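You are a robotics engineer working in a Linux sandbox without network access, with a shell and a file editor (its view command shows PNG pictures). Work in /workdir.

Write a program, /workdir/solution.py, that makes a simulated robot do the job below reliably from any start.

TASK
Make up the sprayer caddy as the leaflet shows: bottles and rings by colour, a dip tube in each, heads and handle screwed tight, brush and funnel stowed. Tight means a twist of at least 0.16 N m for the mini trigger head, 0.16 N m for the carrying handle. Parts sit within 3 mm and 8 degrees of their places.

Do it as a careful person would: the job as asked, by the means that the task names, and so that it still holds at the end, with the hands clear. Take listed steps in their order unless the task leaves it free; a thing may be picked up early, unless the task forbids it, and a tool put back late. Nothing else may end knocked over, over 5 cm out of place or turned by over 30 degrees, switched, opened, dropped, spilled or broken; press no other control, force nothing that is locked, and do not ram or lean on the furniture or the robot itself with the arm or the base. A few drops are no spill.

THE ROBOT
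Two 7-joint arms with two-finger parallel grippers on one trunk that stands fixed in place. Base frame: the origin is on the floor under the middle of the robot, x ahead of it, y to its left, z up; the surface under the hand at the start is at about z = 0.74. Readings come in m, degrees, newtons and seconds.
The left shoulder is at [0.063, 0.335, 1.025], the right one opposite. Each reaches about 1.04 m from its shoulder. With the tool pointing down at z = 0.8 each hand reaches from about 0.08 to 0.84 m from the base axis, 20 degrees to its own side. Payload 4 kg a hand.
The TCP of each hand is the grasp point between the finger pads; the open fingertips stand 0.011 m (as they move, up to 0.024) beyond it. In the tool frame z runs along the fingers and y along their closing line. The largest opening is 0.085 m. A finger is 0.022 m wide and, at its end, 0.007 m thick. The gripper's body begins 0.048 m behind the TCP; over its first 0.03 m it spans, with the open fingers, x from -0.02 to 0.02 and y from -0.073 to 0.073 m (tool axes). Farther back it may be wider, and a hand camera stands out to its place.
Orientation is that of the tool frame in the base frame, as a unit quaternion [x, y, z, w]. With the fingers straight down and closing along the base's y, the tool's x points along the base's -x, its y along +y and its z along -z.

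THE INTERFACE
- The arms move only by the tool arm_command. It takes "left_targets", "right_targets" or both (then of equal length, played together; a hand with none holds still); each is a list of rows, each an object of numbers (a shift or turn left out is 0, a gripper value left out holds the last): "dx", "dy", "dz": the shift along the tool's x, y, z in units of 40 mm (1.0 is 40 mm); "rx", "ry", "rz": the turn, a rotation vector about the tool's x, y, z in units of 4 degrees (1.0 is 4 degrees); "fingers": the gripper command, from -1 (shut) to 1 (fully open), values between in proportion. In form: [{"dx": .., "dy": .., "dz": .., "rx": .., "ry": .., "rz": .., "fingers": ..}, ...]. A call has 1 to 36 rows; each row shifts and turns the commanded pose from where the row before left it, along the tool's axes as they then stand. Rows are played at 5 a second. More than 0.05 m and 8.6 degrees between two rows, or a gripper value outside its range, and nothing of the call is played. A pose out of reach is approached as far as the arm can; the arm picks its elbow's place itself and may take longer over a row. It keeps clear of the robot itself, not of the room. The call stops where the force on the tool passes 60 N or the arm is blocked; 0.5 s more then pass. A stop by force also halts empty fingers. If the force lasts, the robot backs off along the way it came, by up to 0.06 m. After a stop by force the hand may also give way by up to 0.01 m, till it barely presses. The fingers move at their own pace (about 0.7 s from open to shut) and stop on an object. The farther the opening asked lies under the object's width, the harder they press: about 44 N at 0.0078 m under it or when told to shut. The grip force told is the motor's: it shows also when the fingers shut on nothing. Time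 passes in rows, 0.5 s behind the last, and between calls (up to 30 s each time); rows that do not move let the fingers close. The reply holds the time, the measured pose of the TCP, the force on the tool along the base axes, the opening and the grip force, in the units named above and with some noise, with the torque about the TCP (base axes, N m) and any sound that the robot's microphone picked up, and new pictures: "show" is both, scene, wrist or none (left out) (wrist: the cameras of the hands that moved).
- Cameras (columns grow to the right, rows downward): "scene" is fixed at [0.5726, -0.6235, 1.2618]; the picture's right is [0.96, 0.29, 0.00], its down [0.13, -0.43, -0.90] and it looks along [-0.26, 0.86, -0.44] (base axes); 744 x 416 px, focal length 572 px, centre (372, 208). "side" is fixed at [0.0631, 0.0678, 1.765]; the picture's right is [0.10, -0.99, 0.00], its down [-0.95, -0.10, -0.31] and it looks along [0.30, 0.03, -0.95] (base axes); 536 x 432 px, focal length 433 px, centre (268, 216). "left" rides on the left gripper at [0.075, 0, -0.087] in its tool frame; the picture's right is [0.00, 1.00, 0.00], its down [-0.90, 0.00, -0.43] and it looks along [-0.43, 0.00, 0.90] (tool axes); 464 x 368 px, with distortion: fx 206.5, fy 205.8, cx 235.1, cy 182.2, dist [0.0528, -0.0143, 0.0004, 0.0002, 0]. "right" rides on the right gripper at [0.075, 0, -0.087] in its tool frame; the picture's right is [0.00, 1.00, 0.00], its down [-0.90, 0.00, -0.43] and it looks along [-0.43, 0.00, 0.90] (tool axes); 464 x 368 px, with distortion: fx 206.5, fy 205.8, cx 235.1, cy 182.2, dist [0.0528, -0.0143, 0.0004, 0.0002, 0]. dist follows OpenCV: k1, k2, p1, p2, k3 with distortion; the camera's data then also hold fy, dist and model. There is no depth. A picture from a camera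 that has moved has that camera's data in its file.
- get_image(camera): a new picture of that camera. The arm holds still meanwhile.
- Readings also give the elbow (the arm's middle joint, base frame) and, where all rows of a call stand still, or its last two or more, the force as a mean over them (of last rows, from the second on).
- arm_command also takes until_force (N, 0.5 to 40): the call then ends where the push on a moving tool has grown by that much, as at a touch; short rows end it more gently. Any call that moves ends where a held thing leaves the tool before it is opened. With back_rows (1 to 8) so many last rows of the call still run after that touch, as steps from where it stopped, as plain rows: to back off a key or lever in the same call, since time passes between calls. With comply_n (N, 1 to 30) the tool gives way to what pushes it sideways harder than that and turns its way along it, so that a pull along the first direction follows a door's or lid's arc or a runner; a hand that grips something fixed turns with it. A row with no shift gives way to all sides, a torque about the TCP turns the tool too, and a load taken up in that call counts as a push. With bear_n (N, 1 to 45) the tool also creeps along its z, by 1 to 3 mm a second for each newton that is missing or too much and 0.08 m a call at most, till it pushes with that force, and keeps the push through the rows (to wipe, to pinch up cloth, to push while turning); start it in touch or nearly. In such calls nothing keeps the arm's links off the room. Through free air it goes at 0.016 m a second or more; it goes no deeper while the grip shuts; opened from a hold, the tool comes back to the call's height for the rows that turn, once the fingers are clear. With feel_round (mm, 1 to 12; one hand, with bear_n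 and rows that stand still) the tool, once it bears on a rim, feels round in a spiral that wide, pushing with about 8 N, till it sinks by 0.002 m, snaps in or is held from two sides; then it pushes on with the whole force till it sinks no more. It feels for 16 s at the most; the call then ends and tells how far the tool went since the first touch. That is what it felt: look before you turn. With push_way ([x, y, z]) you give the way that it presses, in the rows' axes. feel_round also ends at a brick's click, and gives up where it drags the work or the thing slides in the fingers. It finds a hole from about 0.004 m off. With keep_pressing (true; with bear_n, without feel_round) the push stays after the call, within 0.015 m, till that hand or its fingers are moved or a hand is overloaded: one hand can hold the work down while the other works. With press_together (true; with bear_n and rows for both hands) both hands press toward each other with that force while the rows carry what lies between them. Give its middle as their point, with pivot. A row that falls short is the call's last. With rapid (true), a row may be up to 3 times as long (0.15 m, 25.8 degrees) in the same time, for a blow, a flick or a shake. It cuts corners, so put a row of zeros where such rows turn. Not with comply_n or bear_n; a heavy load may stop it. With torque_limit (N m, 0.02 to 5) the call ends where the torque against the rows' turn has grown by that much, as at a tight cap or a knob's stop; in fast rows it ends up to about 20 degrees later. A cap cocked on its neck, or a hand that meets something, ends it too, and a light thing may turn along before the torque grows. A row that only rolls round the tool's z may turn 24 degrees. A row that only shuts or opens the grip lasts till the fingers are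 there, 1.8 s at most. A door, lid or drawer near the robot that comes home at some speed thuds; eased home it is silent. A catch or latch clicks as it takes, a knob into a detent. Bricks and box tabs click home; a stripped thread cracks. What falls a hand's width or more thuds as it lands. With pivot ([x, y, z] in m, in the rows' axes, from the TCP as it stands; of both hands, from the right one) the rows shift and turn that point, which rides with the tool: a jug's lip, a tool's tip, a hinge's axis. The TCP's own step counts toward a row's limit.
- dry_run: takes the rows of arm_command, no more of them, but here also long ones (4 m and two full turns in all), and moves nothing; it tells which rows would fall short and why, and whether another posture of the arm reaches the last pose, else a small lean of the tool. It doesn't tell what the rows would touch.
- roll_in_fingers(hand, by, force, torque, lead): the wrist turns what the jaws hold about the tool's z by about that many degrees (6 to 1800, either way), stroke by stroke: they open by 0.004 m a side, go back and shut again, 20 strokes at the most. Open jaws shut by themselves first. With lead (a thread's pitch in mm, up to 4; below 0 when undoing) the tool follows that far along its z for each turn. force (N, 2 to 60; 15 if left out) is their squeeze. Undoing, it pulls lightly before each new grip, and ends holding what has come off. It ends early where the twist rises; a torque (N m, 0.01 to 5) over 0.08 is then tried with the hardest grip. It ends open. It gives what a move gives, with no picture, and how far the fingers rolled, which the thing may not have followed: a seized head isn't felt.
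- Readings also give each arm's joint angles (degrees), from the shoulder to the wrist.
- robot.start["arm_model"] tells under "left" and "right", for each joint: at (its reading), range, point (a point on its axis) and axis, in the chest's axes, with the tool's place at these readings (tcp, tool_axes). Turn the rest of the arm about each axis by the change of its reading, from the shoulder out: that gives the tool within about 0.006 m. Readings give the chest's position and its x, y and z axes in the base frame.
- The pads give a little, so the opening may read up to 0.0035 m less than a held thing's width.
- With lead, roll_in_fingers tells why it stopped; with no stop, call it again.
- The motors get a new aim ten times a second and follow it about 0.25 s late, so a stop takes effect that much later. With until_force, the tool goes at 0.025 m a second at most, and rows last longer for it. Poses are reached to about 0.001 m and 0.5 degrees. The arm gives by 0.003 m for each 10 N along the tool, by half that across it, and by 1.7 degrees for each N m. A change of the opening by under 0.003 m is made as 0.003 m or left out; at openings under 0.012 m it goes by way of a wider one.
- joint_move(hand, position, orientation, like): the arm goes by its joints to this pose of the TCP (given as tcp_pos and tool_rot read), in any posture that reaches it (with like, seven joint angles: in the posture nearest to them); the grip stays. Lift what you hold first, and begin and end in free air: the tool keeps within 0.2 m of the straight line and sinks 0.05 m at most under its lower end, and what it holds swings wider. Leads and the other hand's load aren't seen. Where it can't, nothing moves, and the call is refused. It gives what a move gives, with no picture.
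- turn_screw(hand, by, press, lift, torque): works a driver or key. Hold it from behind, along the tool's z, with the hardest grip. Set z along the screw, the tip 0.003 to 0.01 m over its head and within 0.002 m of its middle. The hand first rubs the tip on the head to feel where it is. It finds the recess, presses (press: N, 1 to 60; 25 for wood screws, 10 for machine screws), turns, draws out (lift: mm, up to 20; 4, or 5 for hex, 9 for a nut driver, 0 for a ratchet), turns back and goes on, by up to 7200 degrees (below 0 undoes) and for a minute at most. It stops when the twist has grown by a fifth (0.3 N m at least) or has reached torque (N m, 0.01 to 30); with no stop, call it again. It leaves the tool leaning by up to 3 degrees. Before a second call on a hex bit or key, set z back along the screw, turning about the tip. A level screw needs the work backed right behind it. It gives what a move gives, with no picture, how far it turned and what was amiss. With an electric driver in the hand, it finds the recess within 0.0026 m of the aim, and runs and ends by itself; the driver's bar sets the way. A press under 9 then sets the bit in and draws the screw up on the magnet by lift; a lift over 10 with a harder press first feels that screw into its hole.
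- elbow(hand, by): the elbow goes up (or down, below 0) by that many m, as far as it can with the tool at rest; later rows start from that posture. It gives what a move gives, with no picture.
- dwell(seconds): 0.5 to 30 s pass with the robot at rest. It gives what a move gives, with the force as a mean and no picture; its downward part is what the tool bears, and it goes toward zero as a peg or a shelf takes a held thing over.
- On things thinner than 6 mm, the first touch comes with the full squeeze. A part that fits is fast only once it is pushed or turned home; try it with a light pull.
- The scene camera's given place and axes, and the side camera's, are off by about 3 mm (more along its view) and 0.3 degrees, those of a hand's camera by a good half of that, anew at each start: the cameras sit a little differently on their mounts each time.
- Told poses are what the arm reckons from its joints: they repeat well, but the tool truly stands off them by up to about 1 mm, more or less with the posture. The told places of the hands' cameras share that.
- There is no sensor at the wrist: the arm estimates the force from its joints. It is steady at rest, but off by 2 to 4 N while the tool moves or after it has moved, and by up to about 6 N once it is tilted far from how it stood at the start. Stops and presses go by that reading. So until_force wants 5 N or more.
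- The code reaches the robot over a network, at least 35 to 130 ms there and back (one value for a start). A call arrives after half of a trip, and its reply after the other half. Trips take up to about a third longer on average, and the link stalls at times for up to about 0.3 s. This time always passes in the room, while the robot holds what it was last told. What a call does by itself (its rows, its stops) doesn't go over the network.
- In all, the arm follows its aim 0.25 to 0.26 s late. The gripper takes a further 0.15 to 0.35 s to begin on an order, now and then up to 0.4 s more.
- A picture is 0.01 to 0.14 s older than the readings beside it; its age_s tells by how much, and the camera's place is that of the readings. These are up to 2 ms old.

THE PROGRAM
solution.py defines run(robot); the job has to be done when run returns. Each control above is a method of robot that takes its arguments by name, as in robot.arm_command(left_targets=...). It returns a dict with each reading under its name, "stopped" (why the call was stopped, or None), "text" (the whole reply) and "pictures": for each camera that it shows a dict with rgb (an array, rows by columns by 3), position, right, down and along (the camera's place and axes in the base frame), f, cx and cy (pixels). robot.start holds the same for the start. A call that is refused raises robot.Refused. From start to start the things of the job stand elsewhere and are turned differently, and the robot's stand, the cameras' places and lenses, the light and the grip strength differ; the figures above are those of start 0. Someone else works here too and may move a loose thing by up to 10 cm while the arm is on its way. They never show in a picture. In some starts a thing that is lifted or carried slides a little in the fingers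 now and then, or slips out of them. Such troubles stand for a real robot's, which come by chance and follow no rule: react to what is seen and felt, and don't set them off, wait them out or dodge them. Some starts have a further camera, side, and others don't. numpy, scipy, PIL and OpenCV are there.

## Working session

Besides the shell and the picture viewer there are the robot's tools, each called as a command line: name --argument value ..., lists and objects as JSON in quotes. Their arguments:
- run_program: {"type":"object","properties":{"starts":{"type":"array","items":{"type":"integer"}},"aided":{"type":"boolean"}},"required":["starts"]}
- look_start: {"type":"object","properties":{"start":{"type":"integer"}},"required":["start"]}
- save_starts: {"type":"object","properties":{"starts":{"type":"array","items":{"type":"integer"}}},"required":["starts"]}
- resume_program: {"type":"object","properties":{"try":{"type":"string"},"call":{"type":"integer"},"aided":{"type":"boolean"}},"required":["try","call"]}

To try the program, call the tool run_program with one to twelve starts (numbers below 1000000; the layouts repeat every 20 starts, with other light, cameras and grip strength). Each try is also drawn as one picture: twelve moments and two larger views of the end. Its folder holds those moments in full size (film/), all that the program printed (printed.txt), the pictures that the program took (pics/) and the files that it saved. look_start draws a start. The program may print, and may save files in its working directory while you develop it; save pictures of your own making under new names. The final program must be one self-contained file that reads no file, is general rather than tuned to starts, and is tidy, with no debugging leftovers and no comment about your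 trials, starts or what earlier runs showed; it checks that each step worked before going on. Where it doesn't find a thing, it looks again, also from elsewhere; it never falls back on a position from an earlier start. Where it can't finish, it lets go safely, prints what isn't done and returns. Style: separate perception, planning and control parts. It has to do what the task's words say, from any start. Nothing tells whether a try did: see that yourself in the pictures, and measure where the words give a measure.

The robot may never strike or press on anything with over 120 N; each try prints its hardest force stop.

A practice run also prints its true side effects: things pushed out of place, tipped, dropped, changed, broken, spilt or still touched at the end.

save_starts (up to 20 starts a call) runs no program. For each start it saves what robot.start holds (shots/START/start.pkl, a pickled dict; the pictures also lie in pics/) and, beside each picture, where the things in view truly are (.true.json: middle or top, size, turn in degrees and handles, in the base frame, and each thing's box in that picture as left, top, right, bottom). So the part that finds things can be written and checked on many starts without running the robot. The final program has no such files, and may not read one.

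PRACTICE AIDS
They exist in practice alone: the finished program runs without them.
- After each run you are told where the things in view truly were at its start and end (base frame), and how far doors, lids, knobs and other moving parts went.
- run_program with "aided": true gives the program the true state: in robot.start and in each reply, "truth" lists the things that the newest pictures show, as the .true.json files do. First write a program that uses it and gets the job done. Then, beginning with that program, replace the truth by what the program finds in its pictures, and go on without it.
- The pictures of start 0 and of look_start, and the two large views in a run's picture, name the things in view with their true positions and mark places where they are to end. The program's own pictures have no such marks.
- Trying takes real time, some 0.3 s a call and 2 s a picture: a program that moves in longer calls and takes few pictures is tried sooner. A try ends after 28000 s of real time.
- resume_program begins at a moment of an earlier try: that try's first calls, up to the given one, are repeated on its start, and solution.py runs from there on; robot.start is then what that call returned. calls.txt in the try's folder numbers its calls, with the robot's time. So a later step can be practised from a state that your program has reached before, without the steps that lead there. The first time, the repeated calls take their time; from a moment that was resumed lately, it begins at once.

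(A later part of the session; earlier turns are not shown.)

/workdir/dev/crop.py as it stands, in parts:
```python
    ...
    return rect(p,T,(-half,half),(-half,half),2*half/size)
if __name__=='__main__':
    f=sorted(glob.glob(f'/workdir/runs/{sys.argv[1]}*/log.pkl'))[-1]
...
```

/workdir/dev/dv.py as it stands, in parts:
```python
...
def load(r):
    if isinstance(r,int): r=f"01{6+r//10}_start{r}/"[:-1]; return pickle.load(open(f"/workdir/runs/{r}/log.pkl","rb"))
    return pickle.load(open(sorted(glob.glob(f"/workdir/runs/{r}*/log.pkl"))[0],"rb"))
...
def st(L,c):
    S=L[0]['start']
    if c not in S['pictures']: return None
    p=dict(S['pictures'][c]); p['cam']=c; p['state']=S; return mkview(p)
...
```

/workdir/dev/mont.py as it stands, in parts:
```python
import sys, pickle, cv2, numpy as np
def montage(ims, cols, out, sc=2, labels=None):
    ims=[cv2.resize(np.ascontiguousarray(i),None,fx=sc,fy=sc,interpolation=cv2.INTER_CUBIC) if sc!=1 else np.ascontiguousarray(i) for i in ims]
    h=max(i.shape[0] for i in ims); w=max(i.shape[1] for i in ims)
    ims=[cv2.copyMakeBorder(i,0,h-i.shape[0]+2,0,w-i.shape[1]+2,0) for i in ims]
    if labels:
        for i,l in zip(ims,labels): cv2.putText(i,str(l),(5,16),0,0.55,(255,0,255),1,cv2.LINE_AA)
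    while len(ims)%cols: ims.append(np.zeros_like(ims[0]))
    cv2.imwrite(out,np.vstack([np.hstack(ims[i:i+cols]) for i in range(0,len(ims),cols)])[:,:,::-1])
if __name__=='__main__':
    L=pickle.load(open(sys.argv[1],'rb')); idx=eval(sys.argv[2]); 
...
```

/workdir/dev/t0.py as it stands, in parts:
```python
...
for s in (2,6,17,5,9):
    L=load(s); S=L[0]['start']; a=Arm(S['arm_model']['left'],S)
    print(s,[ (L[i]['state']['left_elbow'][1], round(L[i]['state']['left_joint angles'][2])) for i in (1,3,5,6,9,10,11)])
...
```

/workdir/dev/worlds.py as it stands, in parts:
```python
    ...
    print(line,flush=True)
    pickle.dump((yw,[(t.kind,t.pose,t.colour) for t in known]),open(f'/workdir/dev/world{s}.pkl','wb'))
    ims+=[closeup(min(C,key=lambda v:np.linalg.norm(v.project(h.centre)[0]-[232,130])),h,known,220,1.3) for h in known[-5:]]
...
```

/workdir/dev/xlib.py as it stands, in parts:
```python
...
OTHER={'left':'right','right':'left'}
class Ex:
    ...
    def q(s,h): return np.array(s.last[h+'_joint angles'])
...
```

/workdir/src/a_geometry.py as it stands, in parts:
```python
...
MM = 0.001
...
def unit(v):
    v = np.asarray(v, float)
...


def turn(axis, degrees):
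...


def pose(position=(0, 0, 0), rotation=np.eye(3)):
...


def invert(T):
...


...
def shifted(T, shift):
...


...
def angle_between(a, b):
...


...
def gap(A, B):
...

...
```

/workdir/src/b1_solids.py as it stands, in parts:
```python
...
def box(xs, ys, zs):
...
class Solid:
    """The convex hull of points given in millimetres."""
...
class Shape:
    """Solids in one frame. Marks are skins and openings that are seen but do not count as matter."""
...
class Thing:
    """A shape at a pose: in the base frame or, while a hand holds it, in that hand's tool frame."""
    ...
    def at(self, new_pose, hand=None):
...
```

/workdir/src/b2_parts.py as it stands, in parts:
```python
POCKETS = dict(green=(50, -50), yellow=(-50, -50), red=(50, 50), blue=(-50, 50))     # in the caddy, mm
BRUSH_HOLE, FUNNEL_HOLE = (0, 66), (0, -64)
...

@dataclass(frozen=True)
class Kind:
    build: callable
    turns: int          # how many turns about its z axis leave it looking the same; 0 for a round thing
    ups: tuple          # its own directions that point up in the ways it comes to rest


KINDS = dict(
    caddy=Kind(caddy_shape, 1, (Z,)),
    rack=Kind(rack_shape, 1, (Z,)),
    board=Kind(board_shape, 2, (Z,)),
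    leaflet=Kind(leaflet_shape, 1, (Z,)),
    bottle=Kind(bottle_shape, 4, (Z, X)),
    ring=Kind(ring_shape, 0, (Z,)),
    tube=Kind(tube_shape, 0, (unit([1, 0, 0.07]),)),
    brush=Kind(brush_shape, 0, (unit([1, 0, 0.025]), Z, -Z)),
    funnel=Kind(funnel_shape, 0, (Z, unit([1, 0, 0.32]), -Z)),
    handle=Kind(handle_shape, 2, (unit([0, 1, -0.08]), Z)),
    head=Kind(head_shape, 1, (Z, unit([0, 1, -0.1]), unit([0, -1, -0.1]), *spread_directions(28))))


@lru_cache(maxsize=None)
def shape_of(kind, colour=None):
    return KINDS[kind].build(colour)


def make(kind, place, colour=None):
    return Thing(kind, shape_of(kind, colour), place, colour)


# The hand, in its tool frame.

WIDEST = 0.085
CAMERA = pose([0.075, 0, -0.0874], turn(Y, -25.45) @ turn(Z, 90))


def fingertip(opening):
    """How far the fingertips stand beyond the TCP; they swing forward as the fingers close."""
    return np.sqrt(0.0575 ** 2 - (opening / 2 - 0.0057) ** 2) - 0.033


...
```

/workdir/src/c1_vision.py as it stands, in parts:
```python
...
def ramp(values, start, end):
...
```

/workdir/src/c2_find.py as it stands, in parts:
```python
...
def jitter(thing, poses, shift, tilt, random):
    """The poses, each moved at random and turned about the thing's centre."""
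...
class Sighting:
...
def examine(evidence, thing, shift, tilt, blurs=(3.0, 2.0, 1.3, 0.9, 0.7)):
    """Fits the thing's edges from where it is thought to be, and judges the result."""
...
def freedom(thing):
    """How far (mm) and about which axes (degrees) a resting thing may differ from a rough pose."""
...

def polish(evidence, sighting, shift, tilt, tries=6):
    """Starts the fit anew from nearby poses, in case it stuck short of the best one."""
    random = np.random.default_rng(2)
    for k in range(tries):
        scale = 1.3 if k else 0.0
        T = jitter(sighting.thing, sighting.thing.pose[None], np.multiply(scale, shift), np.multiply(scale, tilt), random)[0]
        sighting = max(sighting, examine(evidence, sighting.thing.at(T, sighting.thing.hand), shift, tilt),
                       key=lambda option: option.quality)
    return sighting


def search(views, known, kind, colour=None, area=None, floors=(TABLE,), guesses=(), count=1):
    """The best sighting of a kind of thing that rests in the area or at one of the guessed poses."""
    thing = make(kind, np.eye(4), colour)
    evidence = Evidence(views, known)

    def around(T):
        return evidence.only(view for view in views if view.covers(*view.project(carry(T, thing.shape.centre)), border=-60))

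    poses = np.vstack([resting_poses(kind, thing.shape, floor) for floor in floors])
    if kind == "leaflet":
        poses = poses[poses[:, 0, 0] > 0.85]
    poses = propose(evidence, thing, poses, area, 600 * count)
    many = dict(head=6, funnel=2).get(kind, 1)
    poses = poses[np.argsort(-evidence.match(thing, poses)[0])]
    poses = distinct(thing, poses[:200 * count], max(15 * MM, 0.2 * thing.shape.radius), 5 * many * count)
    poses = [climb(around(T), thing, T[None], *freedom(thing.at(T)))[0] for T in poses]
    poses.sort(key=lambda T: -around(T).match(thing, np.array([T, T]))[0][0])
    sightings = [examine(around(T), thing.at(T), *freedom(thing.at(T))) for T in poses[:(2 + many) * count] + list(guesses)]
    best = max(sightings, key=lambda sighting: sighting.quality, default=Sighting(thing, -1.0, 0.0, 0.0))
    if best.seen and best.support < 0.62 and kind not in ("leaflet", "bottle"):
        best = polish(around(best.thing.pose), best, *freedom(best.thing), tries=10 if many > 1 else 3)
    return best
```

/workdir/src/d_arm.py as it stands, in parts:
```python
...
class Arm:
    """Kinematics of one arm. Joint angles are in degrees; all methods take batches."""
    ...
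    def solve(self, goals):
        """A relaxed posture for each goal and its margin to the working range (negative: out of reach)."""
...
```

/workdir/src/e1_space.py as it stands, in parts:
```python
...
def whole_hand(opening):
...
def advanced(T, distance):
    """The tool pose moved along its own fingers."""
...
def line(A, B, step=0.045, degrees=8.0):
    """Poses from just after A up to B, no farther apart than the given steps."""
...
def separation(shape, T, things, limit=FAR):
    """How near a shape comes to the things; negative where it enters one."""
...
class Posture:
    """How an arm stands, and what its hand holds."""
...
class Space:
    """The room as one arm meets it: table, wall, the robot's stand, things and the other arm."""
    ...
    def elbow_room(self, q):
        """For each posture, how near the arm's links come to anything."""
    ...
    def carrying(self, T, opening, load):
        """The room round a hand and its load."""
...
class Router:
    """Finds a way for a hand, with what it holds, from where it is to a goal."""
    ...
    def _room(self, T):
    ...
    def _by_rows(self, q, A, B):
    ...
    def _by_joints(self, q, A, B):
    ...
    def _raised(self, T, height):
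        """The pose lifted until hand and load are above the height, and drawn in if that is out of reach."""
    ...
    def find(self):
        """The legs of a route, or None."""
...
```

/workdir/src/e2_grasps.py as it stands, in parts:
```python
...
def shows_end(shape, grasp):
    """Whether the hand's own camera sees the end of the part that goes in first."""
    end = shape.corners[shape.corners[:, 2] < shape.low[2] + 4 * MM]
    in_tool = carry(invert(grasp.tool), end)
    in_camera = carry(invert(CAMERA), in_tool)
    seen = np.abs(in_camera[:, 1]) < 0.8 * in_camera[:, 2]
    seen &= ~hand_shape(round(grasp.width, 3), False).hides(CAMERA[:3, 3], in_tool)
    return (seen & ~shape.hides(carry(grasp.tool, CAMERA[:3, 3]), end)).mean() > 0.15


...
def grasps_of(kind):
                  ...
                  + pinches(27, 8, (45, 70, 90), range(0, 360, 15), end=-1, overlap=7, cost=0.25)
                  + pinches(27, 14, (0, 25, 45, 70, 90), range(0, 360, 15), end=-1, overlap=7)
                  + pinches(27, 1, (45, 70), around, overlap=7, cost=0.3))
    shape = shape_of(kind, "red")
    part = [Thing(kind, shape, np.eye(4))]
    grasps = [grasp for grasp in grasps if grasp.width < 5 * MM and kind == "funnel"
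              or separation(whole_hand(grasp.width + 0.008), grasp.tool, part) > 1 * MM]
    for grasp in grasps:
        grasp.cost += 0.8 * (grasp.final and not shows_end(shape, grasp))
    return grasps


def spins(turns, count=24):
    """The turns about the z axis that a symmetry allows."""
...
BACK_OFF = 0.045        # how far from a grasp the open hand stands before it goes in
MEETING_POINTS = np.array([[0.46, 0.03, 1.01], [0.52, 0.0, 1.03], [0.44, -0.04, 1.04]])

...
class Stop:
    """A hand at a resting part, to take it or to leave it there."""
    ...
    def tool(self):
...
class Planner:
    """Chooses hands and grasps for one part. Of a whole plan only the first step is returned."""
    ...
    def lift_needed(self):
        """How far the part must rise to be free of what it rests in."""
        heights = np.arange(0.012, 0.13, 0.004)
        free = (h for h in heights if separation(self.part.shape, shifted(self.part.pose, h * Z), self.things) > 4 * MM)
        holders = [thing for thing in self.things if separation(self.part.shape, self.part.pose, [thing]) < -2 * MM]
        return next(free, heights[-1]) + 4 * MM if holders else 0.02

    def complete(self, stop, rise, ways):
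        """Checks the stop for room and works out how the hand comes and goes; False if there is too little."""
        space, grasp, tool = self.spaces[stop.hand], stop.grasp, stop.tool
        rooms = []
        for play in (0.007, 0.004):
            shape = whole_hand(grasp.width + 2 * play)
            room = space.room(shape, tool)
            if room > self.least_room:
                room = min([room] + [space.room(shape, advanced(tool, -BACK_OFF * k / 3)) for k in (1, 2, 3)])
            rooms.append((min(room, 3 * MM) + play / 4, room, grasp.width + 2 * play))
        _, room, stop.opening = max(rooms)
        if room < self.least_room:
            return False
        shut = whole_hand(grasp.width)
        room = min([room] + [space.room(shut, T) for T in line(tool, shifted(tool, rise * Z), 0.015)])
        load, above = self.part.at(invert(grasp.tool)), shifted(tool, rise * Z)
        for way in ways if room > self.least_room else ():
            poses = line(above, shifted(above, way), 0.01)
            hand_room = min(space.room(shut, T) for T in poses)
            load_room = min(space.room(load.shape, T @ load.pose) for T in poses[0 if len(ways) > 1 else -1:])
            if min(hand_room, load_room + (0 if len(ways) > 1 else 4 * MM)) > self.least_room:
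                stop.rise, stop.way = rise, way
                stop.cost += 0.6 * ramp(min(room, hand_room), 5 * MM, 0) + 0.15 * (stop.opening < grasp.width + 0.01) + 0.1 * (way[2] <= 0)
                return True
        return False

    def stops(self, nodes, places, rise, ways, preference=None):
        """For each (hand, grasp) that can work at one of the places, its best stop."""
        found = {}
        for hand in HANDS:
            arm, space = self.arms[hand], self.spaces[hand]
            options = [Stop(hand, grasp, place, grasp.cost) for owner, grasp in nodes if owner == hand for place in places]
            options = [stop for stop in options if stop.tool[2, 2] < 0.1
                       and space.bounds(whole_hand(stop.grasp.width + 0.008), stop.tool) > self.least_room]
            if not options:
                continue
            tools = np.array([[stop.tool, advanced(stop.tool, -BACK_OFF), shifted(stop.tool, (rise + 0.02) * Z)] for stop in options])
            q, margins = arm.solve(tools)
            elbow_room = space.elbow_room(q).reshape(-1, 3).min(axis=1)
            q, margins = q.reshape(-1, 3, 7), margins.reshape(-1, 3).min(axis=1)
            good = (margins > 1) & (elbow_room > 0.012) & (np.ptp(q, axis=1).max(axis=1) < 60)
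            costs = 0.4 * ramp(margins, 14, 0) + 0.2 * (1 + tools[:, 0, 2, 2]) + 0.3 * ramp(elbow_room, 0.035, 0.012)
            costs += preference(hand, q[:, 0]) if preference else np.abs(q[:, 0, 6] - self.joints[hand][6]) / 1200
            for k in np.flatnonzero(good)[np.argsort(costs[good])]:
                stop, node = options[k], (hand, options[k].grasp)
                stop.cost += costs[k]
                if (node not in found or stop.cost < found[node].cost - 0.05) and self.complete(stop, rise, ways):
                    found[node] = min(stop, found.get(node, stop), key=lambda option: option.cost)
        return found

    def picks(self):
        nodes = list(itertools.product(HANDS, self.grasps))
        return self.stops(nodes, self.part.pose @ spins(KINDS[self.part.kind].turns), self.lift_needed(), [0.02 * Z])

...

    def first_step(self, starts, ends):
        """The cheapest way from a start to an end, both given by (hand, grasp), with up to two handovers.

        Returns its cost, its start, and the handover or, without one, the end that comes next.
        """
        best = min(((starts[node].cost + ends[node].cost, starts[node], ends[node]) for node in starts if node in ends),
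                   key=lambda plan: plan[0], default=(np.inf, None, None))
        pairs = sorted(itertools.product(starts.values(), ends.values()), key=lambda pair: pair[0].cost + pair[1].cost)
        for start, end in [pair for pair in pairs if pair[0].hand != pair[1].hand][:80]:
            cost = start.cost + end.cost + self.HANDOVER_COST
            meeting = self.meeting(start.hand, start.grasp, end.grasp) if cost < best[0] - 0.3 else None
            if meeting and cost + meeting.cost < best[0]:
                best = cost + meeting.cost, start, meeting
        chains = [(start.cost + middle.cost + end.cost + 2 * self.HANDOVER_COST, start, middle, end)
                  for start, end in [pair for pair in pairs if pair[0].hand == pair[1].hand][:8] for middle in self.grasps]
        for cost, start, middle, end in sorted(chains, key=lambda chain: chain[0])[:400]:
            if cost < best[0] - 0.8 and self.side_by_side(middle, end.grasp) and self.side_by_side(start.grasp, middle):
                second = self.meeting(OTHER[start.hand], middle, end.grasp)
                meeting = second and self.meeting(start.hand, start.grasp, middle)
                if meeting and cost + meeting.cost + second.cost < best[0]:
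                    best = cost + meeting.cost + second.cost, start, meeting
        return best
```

View /workdir/v/m.png

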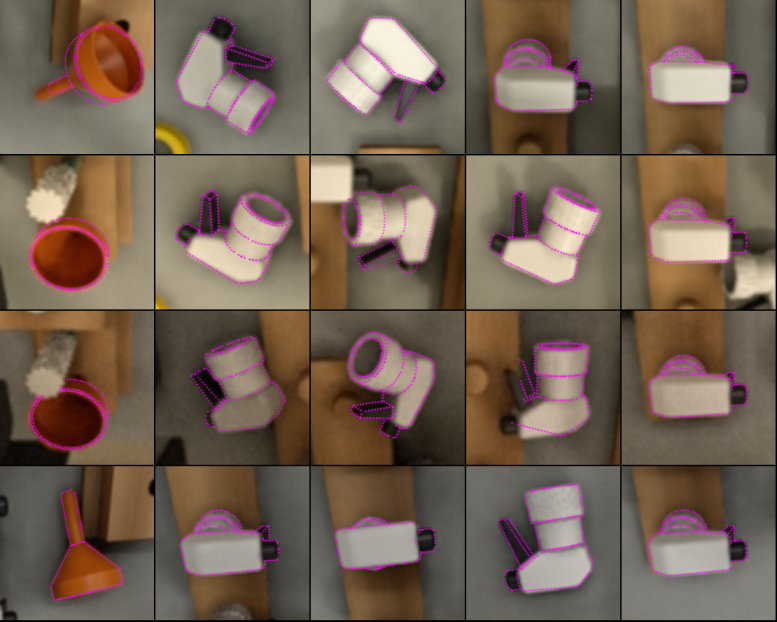

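```bash
cd /workdir && python3 - <<'EOF'
def sub(f,a,b):
    s=open(f).read(); assert a in s,(f,a); open(f,'w').write(s.replace(a,b))
s=open('src/c2_find.py').read()
i=s.index('def polish('); j=s.index('def search(')
s=s[:i]+'''def polish(evidence, sighting, shift, tilt, tries=3):
    """Starts the fit anew from nearby poses, in case it stuck short of the best one."""
    random = np.random.default_rng(2)
    rolls = (0, 18, -18) if sighting.thing.kind == "head" else (0,)
    for k in range(len(rolls) + tries):
        thing = sighting.thing
        if k < len(rolls):
            T = thing.pose @ pose(rotation=turn(Z, rolls[k]))
        else:
            T = jitter(thing, thing.pose[None], shift, tilt, random)[0]
        sighting = max(sighting, examine(evidence, thing.at(T, thing.hand), shift, tilt), key=lambda option: option.quality)
    return sighting


'''+s[j:]
s=s.replace('''    if best.seen and best.support < 0.62 and kind not in ("leaflet", "bottle"):
        best = polish(around(best.thing.pose), best, *freedom(best.thing), tries=10 if many > 1 else 3)
''','''    if best.seen:
        best = polish(around(best.thing.pose), best, *freedom(best.thing), tries=4 * (many > 1) * (1 + (best.support < 0.62)))
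''')
open('src/c2_find.py','w').write(s)
sub('src/b2_parts.py','(Z, unit([1, 0, 0.32]), -Z)','(Z, unit([1, 0, 0.32]), -Z, unit([1, 0, 0.8]), unit([1, 0, 2]))')
sub('src/e2_grasps.py','''        holders = [thing for thing in self.things if separation(self.part.shape, self.part.pose, [thing]) < -2 * MM]
        return next(free, heights[-1]) + 4 * MM if holders else 0.02
''','''        return next(free, heights[-1]) + 4 * MM
''')
sub('src/e2_grasps.py','''            poses = line(above, shifted(above, way), 0.01)
            hand_room = min(space.room(shut, T) for T in poses)
            load_room = min(space.room(load.shape, T @ load.pose) for T in poses[0 if len(ways) > 1 else -1:])
            if min(hand_room, load_room + (0 if len(ways) > 1 else 4 * MM)) > self.least_room:
                stop.rise, stop.way = rise, way
                stop.cost += 0.6 * ramp(min(room, hand_room), 5 * MM, 0) + 0.15 * (stop.opening < grasp.width + 0.01) + 0.1 * (way[2] <= 0)
                return True
''','''            way_room = min(space.carrying(T, grasp.width, load) for T in line(above, shifted(above, way), 0.01))
            if way_room > self.least_room:
                stop.rise, stop.way = rise, way
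                stop.cost += 0.6 * ramp(min(room, way_room), 5 * MM, 0) + 0.15 * (stop.opening < grasp.width + 0.01)
                return True
''')
sub('src/e2_grasps.py','''        shut = whole_hand(grasp.width)
        room = min([room] + [space.room(shut, T) for T''','''        room = min([room] + [space.room(whole_hand(grasp.width), T) for T''')
sub('src/e2_grasps.py','''    @lru_cache(maxsize=None)
    def side_by_side''','''    def fittings(self, slot, seat, nodes):
        """The stops at which the part can go into its slot."""
        kind = self.part.kind
        ways = [0.02 * Z]
        if kind in ("funnel", "brush"):
            outward = seat[:3, 1] * np.sign(slot.spot[1])
            ways = [0.11 * Z, 0.07 * outward + 0.01 * Z]
        seats = seat @ spins(4 if kind == "bottle" else 0)
        preference = (lambda hand, q: 0.3 * np.abs(q[:, 6] + 130 * TIGHTENING[hand]) / 300) if slot.fit.thread else None
        return self.stops([node for node in nodes if node[1].final], seats, slot.fit.depth + HOVER, ways, preference)

    @lru_cache(maxsize=None)
    def side_by_side''')
sub('src/e2_grasps.py','''MEETING_POINTS =''','''HOVER = 0.006           # how far over its slot's mouth a part is lined up
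TIGHTENING = dict(left=1, right=-1)     # the way the last joint goes while it tightens a thread
MEETING_POINTS =''')
sub('src/b2_parts.py','''# The hand, in its tool frame.
''','''@dataclass(frozen=True)
class Fit:
    """How a kind of part goes into its place."""
    height: float           # of its origin over that of the bottle or caddy, when it has been set in
    depth: float            # how far it goes in from the mouth
    thread: float = 0.0     # how much farther a thread draws it down


FITS = dict(bottle=Fit(6 * MM, 29 * MM), ring=Fit(78 * MM, 23 * MM), tube=Fit(16.6 * MM, 84.5 * MM),
            head=Fit(96 * MM, 19 * MM, 6 * MM), handle=Fit(43 * MM, 7 * MM, 8 * MM),
            funnel=Fit(5 * MM, 30 * MM), brush=Fit(6 * MM, 29 * MM))


@dataclass(eq=False)
class Slot:
    """A place in the made-up caddy."""
    kind: str
    pocket: str = None
    part: Thing = None      # what has been put there
    done: bool = False

    @property
    def fit(self):
        return FITS[self.kind]

    @property
    def colour(self):
        return self.pocket if self.kind in ("bottle", "ring") else None

    @property
    def spot(self):
        return np.array(POCKETS.get(self.pocket) or dict(brush=BRUSH_HOLE, funnel=FUNNEL_HOLE).get(self.kind, (0, 0))) * MM

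    @property
    def name(self):
        return f"{self.kind} at the {self.pocket} pocket" if self.pocket else self.kind


# The hand, in its tool frame.
''')
EOF
cd dev; cat > t8.py <<'EOF'
from dv import *
def world(s):
    yw,T=pickle.load(open(f'/workdir/dev/world{s}.pkl','rb')); things=[make(k,p,c) for k,p,c in T]; S=load(s)[0]['start']
    rack=things[2]
    things.append(Thing('fixture',Shape([Solid(box((60,450),(-300,-70),(0,125))),Solid(box((330,600),(-500,-170),(0,300)))]),rack.pose))
    return yw,things,{h:Arm(S['arm_model'][h],S) for h in HANDS}
def desc(st):
    T=st.place@st.grasp.tool; return f"{angle_between(T[:3,2],-Z):.0f}°w{st.grasp.width/MM:.0f}"
def sim(s,routes=True):
    yw,things,arms=world(s); caddy=things[0]; out=[]
    P={h:Posture(arms[h].solve(PARKED[h])[0][0],PARKED[h],WIDEST) for h in HANDS}; nj=[0,0]
    def go(h,goal,what,skip=None):
        if routes:
            sp=Space(arms[h],[t for t in things if not t.hand and t is not skip],yw,arms[OTHER[h]],P[OTHER[h]]); r=Router(sp,P[h],goal).find()
            if r is None: out.append(f'NOROUTE({what})')
            else: nj[any(l.joints is not None for l in r)]+=1
        setp(h,goal)
    def setp(h,goal): P[h].tool=goal; P[h].joints=arms[h].solve(goal)[0][0]
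    def park(h):
        if gap(P[h].tool,PARKED[h])>.001: go(h,PARKED[h],'park')
    slots=[Slot(k,c) for k in('bottle','ring','tube','head') for c in POCKETS]+[Slot(k) for k in('handle','funnel','brush')]; used=set(); bottles={}
    for kind in FITS:
      todo=[x for x in slots if x.kind==kind]; t0=time.time(); out.append(f'| {kind}')
      while todo:
        opts=[]
        for slot in todo if kind in('bottle','ring') else todo[:1]:
          seat=(bottles[slot.pocket].pose@pose([0,0,slot.fit.height]) if kind in('ring','tube','head') else caddy.pose@pose([*slot.spot,slot.fit.height]))
          ends=None
          for part in [t for t in things if t.kind==kind and t.colour==slot.colour and t not in used]:
            pl=Planner(arms,things,yw,{h:P[h].joints for h in HANDS},part); starts=pl.picks(); ends=ends or pl.fittings(slot,seat,list(itertools.product(HANDS,pl.grasps)))
            c,a,b=pl.first_step(starts,ends); opts.append((c,len(starts),len(ends),slot,seat,part,a,b))
            if c<0.6: break
          if opts[-1][0]<0.6: break
        c,ns,ne,slot,seat,part,a,b=min(opts,key=lambda o:o[0]); todo.remove(slot); used.add(part)
        if a is None: out.append(f'NOPLAN({ns},{ne})')
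        else:
            h=a.hand; park(OTHER[h]); P[h].opening=a.opening; go(h,advanced(a.tool,-BACK_OFF),'pick'); setp(h,shifted(a.tool,a.rise*Z+a.way)); P[h].opening=a.grasp.width
            part.hand=h; part.pose=invert(a.grasp.tool); P[h].load=part; g=a.grasp; txt=f'{c:.1f}{h[0]}{desc(a)}'
            for _ in range(4):
                pl=Planner(arms,things,yw,{h:P[h].joints for h in HANDS},part)
                c,_,b=pl.first_step({(h,g):Stop(h,g,None,0)},pl.fittings(slot,seat,list(itertools.product(HANDS,pl.grasps))+[(h,g)]))
                if not isinstance(b,Meeting): break
                go(h,b.place@g.tool,'give'); P[b.taker].opening=b.grasp.width+.014; go(b.taker,advanced(b.place@b.grasp.tool,-BACK_OFF),'take'); setp(b.taker,b.place@b.grasp.tool)
                P[h].load=None; P[h].opening=g.width+.014; setp(h,advanced(P[h].tool,-BACK_OFF-.02)); g=b.grasp; part.hand=b.taker; part.pose=invert(g.tool); P[b.taker].load=part; P[b.taker].opening=g.width; park(h); h=b.taker; txt+=f'>{h[0]}'
            if b is None: txt+='LOST'
            else:
                go(h,shifted(b.tool,b.rise*Z+b.way),'place'); setp(h,advanced(b.tool,-BACK_OFF)); P[h].opening=b.opening; seat=b.place; txt+='' if b.way[2]>.015 else 's'
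                if kind in('funnel','brush'): txt+='='+desc(b)
            P[h].load=None; out.append(txt)
        part.hand=None; part.pose=shifted(seat,-slot.fit.thread*Z)
        if kind=='bottle': bottles[slot.pocket]=part
        if kind=='head': part.pose=part.pose@pose(rotation=turn(Z,np.random.default_rng(s*7+len(todo)).uniform(0,360)))
      out.append(f't{time.time()-t0:.0f}')
    print(s,' '.join(out),nj,flush=True)
if __name__=='__main__':
    for s in eval(sys.argv[1]): sim(s)
EOF
(python3 worlds.py "range(10,20)" m2 > o2.txt &  python3 worlds.py "range(0,10)" m > o1.txt; wait); cat o1.txt o2.txt | grep -E "^(3|8|10|18) "; python3 -c "
from dv import *
for k in FITS: t=time.time(); g=grasps_of(k); print(k,len(g),[(round(x.width/MM),int(angle_between(x.tool[:3,2],-Z)),round(float(x.cost),2)) for x in g if x.final],round(time.time()-t,1))"; timeout 500 python3 t8.py "(0,)"
```

```text
3 rack 3 board [ 0.49  -0.026] funnel 0.76 0.59 0.69 0.68 0.67 0.73
8 rack 0 board [ 0.491 -0.075] funnel 0.70 1.00 0.70 0.63 0.73 0.67
10 rack -0 board [ 0.53  -0.073] funnel 0.71 1.00 0.72 0.67 0.59 0.71
18 rack 3 board [ 0.442 -0.078] funnel 0.71 1.00 0.74 0.73 0.76 0.70
bottle 34 [(42, 0, 0.0), (42, 0, 0.0), (42, 14, 0.15), (42, 14, 0.15), (42, 29, 0.3), (42, 29, 1.1), (42, 45, 0.45), (42, 45, 1.25), (19, 0, 0.6), (19, 0, 0.6), (19, 0, 0.6), (19, 0, 0.6), (19, 0, 0.6), (19, 0, 0.6), (19, 14, 0.75), (19, 14, 0.75), (19, 14, 0.75), (19, 14, 0.75), (19, 14, 0.75), (19, 14, 0.75), (19, 29, 0.9), (19, 29, 1.7), (19, 29, 0.9), (19, 29, 1.7), (19, 29, 0.9), (19, 29, 1.7)] 0.1
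ring 8 [(33, 0, 0.0), (33, 0, 0.0), (33, 9, 0.1), (33, 9, 0.1), (33, 19, 0.2), (33, 19, 0.2), (33, 29, 0.3), (33, 29, 0.3)] 0.0
tube 18 [(12, 0, 0.0), (12, 0, 0.0), (12, 11, 0.12), (12, 11, 0.12), (12, 23, 0.24), (12, 23, 0.24), (12, 36, 0.36), (12, 36, 1.16)] 0.1
head 342 [(18, 0, 0.0), (18, 0, 0.0)] 0.3
handle 346 [(16, 0, 0.0), (16, 0, 0.0)] 0.3
funnel 22 [(44, 0, 0.0), (44, 0, 0.0), (44, 19, 0.2), (44, 19, 1.0), (44, 39, 0.4), (44, 39, 1.2), (44, 59, 0.6), (44, 59, 1.4), (5, 0, 0.3), (5, 0, 0.3)] 0.1
brush 24 [(15, 0, 0.0), (15, 0, 0.0), (15, 14, 0.15), (15, 14, 0.15), (15, 29, 0.3), (15, 29, 0.3), (15, 45, 0.45), (15, 45, 0.45), (15, 59, 0.6), (15, 59, 0.6), (15, 29, 0.6), (15, 29, 0.6), (15, 45, 0.75), (15, 45, 0.75), (15, 59, 0.9), (15, 59, 0.9)] 0.0
0 | bottle 0.2l0°w42 0.0l0°w42 0.3l0°w42 1.6l15°w19 t6 | ring 0.2r0°w33 0.4l10°w33 NOROUTE(place) 0.6r10°w33 NOPLAN(0,16) t7 | tube 0.4l0°w12 0.4l0°w12 0.4r0°w12 0.4l0°w12 t37 | head 0.0l0°w18 0.1l1°w18 1.6l12°w27>r 1.7r24°w27>l t5 | handle 1.6l17°w14>r t3 | funnel NOPLAN(19,0) t2 | brush NOROUTE(place) 0.8l30°w15=30°w15 t7 [30, 18]
```

```bash
cd /workdir && python3 - <<'EOF'
def sub(f,a,b):
    s=open(f).read(); assert a in s,(f,a); open(f,'w').write(s.replace(a,b))
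sub('src/e2_grasps.py','''                if (node not in found or stop.cost < found[node].cost - 0.05) and self.complete(stop, rise, ways):
                    found[node] = min(stop, found.get(node, stop), key=lambda option: option.cost)
        return found
''','''                rivals = found.get(node, [])
                if len(rivals) < 3 and all(stop.cost < rival.cost - 0.1 for rival in rivals) and self.complete(stop, rise, ways):
                    found[node] = rivals + [stop]
        return {node: min(stops, key=lambda stop: stop.cost) for node, stops in found.items()}
''')
sub('src/e2_grasps.py','''    def picks(self):
        nodes = list(itertools.product(HANDS, self.grasps))
''','''    def picks(self, nodes):
''')
sub('src/e2_grasps.py','''    """Whether the hand's own camera sees the end of the part that goes in first."""''','''    """How much the hand's own camera sees of the end of the part that goes in first."""''')
sub('src/e2_grasps.py','''end)).mean() > 0.15''','''end)).mean()''')
sub('src/e2_grasps.py','''0.8 * (grasp.final and not shows_end(shape, grasp))''','''0.6 * ramp(shows_end(shape, grasp), 0.35, 0.1) if grasp.final else 0''')
sub('src/e2_grasps.py','''    def first_step(self, starts, ends):''','''    def plan(self, slot, seat, held=None):
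        """The first step towards the slot for a resting part, or for one that is held with a grasp."""
        nodes = list(itertools.product(HANDS, self.grasps))
        if held:
            node = self.part.hand, held
            return self.first_step({node: Stop(*node, None, 0.0)}, self.fittings(slot, seat, nodes + [node]))
        ends = self.fittings(slot, seat, nodes)
        starts = self.picks(list(ends))
        if min((starts[node].cost + ends[node].cost for node in starts), default=np.inf) > self.HANDOVER_COST + 0.3:
            starts |= self.picks([node for node in nodes if node not in ends])
        return self.first_step(starts, ends)

    def first_step(self, starts, ends):''')
sub('dev/t8.py',"starts=pl.picks(); ends=ends or pl.fittings(slot,seat,list(itertools.product(HANDS,pl.grasps)))\n            c,a,b=pl.first_step(starts,ends); opts.append((c,len(starts),len(ends),slot,seat,part,a,b))",
"c,a,b=pl.plan(slot,seat); N=list(itertools.product(HANDS,pl.grasps))\n            opts.append((c,*((len(pl.picks(N)),len(pl.fittings(slot,seat,N))) if a is None else (0,0)),slot,seat,part,a,b)); DBG[kind]=pl,slot,seat")
sub('dev/t8.py',"pl.first_step({(h,g):Stop(h,g,None,0)},pl.fittings(slot,seat,list(itertools.product(HANDS,pl.grasps))+[(h,g)]))","pl.plan(slot,seat,g)")
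sub('dev/t8.py',"def desc","DBG={}\ndef desc")
sub('dev/t8.py',"out.append(f'NOROUTE({what})')","out.append(f'NOROUTE({what})'); DBG.setdefault('r',[]).append((sp,Posture(P[h].joints,P[h].tool,P[h].opening,P[h].load and P[h].load.at(P[h].load.pose,h)),goal))")
sub('dev/t8.py',"if c<0.6: break\n          if opts[-1][0]<0.6","if c<0.8: break\n          if opts[-1][0]<0.8")
EOF
cd dev; cat > t0.py <<'EOF'
from t8 import *
for k in FITS: print(k,[(round(x.width/MM),round(angle_between(x.tool[:3,2],-Z)),round(float(shows_end(shape_of(k,'red'),x)),2)) for x in grasps_of(k) if x.final][:12])
sim(0)
for sp,P,g in DBG.get('r',[]):
    R=Router(sp,P,g); print('route',P.tool[:3,3],P.joints.round(),g[:3,3],R.relaxed.round(),[e[1] for e in R.ends],R.least_elbow_room,R.least_margin)
    for h in (0.87,.95):
        A,B=R._raised(P.tool,h),R._raised(g,h); print(A[:3,3],B[:3,3],R._room(A),R._room(B),bool(R._by_rows(P.joints,P.tool,A)),bool(R._by_joints(sp.arm.solve(A)[0][0],A,B)),bool(R._by_rows(sp.arm.solve(B)[0][0],B,g)))
pl,slot,seat=DBG['ring']; print(pl.part.pose[:3,3])
for h in HANDS:
  for g in pl.grasps:
    T=pl.part.pose@spins(0)@g.tool; q,m=pl.arms[h].solve(T); k=np.argmax(m); print(h,q[k].round(),m[k].round(),pl.spaces[h].elbow_room(q[k:k+1]),round(pl.spaces[h].room(whole_hand(.041),T[k]),4))
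pl,slot,seat=DBG['funnel']
for g in pl.grasps:
    if g.final: print(g.width,[round(1000*pl.spaces['left'].room(whole_hand(g.width+.008),T)) for T in seat@spins(0)@g.tool])
EOF
python3 t0.py
```

```text
bottle [(42, 0, 0.25), (42, 0, 0.25), (42, 15, 0.25), (42, 15, 0.19), (42, 30, 0.31), (42, 30, 0.0), (42, 45, 0.38), (42, 45, 0.0), (19, 0, 0.25), (19, 0, 0.25), (19, 0, 0.28), (19, 0, 0.28)]
ring [(33, 0, 0.5), (33, 0, 0.5), (33, 10, 0.5), (33, 10, 0.5), (33, 20, 0.5), (33, 20, 0.44), (33, 30, 0.5), (33, 30, 0.31)]
tube [(12, 0, 0.31), (12, 0, 0.31), (12, 12, 0.44), (12, 12, 0.31), (12, 24, 0.5), (12, 24, 0.31), (12, 36, 0.56), (12, 36, 0.0)]
head [(18, 0, 0.5), (18, 0, 0.25)]
handle [(16, 0, 0.5), (16, 0, 0.5)]
funnel [(44, 0, 0.62), (44, 0, 0.62), (44, 20, 0.62), (44, 20, 0.0), (44, 40, 0.62), (44, 40, 0.0), (44, 60, 0.62), (44, 60, 0.0), (5, 0, 0.62), (5, 0, 0.62)]
brush [(15, 0, 0.58), (15, 0, 0.58), (15, 15, 0.58), (15, 15, 0.58), (15, 30, 0.58), (15, 30, 0.42), (15, 45, 0.58), (15, 45, 0.5), (15, 60, 0.58), (15, 60, 0.58), (15, 30, 0.58), (15, 30, 0.42)]
0 | bottle 0.7l0°w42 0.5l0°w42 0.8l0°w42 2.1l15°w19 t5 | ring 0.2r0°w33 0.4l10°w33 NOROUTE(place) 0.6r10°w33 NOPLAN(0,16) t5 | tube 0.6l0°w12 0.6l0°w12 0.6r0°w12 0.6l0°w12 t9 | head 0.1r0°w18 0.4l1°w18 1.6l12°w27>r 1.7r24°w27>l t5 | handle 1.6l17°w14>r t2 | funnel 0.9l0°w5=0°w5 t3 | brush NOROUTE(pick) NOROUTE(place) 0.8l30°w15=30°w15 t6 [34, 17]
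route [0.298 0.249 0.802] [66. 50. -0. 77. -4. 44. 21.] [0.487 0.234 0.9  ] [51. 56. -0. 45. -4. 70. 21.] [np.float64(0.005570847681136276), np.float64(-0.006616553971387044)] 0.012 0
[0.298 0.249 0.897] [0.487 0.234 0.9  ] 0.012163150460988443 -0.006616553971387044 True False True
[0.298 0.249 0.977] [0.487 0.234 0.977] -0.016413035723511077 0.02 False False True
route [0.352 0.182 0.87 ] [ 27.  18.  -0. 123.   0.  39.  36.] [ 0.33  -0.138  0.895] [76. 34.  0. 98. 41. 46. 80.] [np.float64(0.003665143057922946), np.float64(0.015625352668832637)] 0.012 0
[0.352 0.182 0.894] [ 0.33  -0.138  0.896] 0.0020234682153345077 0.015625352668832637 False False True
[0.352 0.182 0.974] [ 0.33  -0.138  0.976] 0.02 0.015625352668832637 False True True
route [ 0.353 -0.14   0.908] [73. 34.  0. 95. 40. 46. 85.] [0.505 0.183 0.998] [ 13.  47.  -3.  51.  -4. 111. -13.] [np.float64(0.013626941461742932), 0.02] 0.012 0
[ 0.353 -0.14   0.977] [0.476 0.178 0.998] 0.02 -2.6083733031421683e-05 False False False
[ 0.353 -0.14   1.057] [0.407 0.165 1.057] 0.02 0.02 False True False
[0.481 0.134 0.824]
left [ 25.  34.  -0.  99.   0.  47. 128.] 33.0 [0.154] -0.007
left [ 25.  34.  -0.  99.   0.  47. 128.] 33.0 [0.154] -0.007
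left [24. 40.  0. 88. -1. 62. -5.] 48.0 [0.156] 0.0044
left [ 19.  37.   0.  94. -11.  54. 126.] 40.0 [0.15] -0.0075
left [ 14.  41.   0.  89. -18.  63. -45.] 49.0 [0.147] -0.0065
left [  38.   38.    0.   95.   23.   56. -124.] 42.0 [0.166] -0.0067
left [43. 42.  0. 92. 31. 63. 47.] 49.0 [0.173] -0.007
left [  45.   38.    0.  100.   37.   54. -127.] 39.0 [0.172] -0.0069
right [ 48.  53.  -0.  60.   0.  68. 114.] 42.0 [0.246] 0.0007
right [ 48.  53.  -0.  60.   0.  68. 114.] 42.0 [0.246] 0.0007
right [ 52.  50.  -0.  66.  11.  61. 104.] 45.0 [0.06] -0.0072
right [ 52.  50.  -0.  66.  11.  61. -76.] 45.0 [0.06] -0.0072
right [ 38.  50.  -0.  69. -23.  59. -90.] 45.0 [0.274] -0.0049
right [ 38.  50.  -0.  69. -23.  59.  90.] 45.0 [0.274] -0.0049
right [ 33.  51.   0.  73. -36.  59. -77.] 44.0 [0.273] -0.0027
right [ 33.  51.   0.  73. -36.  59. 103.] 44.0 [0.273] -0.0027
0.044 [-10, -11, -13, -4, -1, -6, -10, -10, -9, -4, -13, -11, -10, -11, -13, -4, -1, -6, -10, -10, -9, -4, -13, -11]
0.044 [-10, -11, -13, -4, -1, -6, -10, -10, -9, -4, -13, -11, -10, -11, -13, -4, -1, -6, -10, -10, -9, -4, -13, -11]
0.044 [-6, -9, -3, -6, -5, -7, -7, -10, -8, -7, -2, -9, -6, -12, -1, -6, -3, -6, -10, -8, -8, -6, -1, -12]
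0.044 [-6, -9, -3, -6, -5, -7, -7, -10, -8, -7, -2, -9, -6, -12, -1, -6, -3, -6, -10, -8, -8, -6, -1, -12]
0.044 [-3, -6, -7, -7, -4, -7, -5, -10, -9, -7, -7, -6, -3, -3, -2, -7, -7, -7, -10, -8, -7, -5, -1, -3]
0.044 [-3, -6, -7, -7, -4, -7, -5, -10, -9, -7, -7, -6, -3, -3, -2, -7, -7, -7, -10, -8, -7, -5, -1, -3]
0.044 [-7, -11, -11, -10, -12, -36, -46, -42, -25, -10, -11, -11, -7, -8, -7, -11, -11, -10, -10, -8, -4, -1, -7, -8]
0.044 [-7, -11, -11, -10, -12, -36, -46, -42, -25, -10, -11, -11, -7, -8, -7, -11, -11, -10, -10, -8, -4, -1, -7, -8]
0.0046 [-18, -18, -16, -4, -9, -10, -10, -6, -1, -3, 1, 3, 4, 3, 3, -3, -1, -6, -10, -10, -9, -4, -16, -18]
0.0046 [-18, -18, -16, -4, -9, -10, -10, -6, -1, -3, 1, 3, 4, 3, 3, -3, -1, -6, -10, -10, -9, -4, -16, -18]
```

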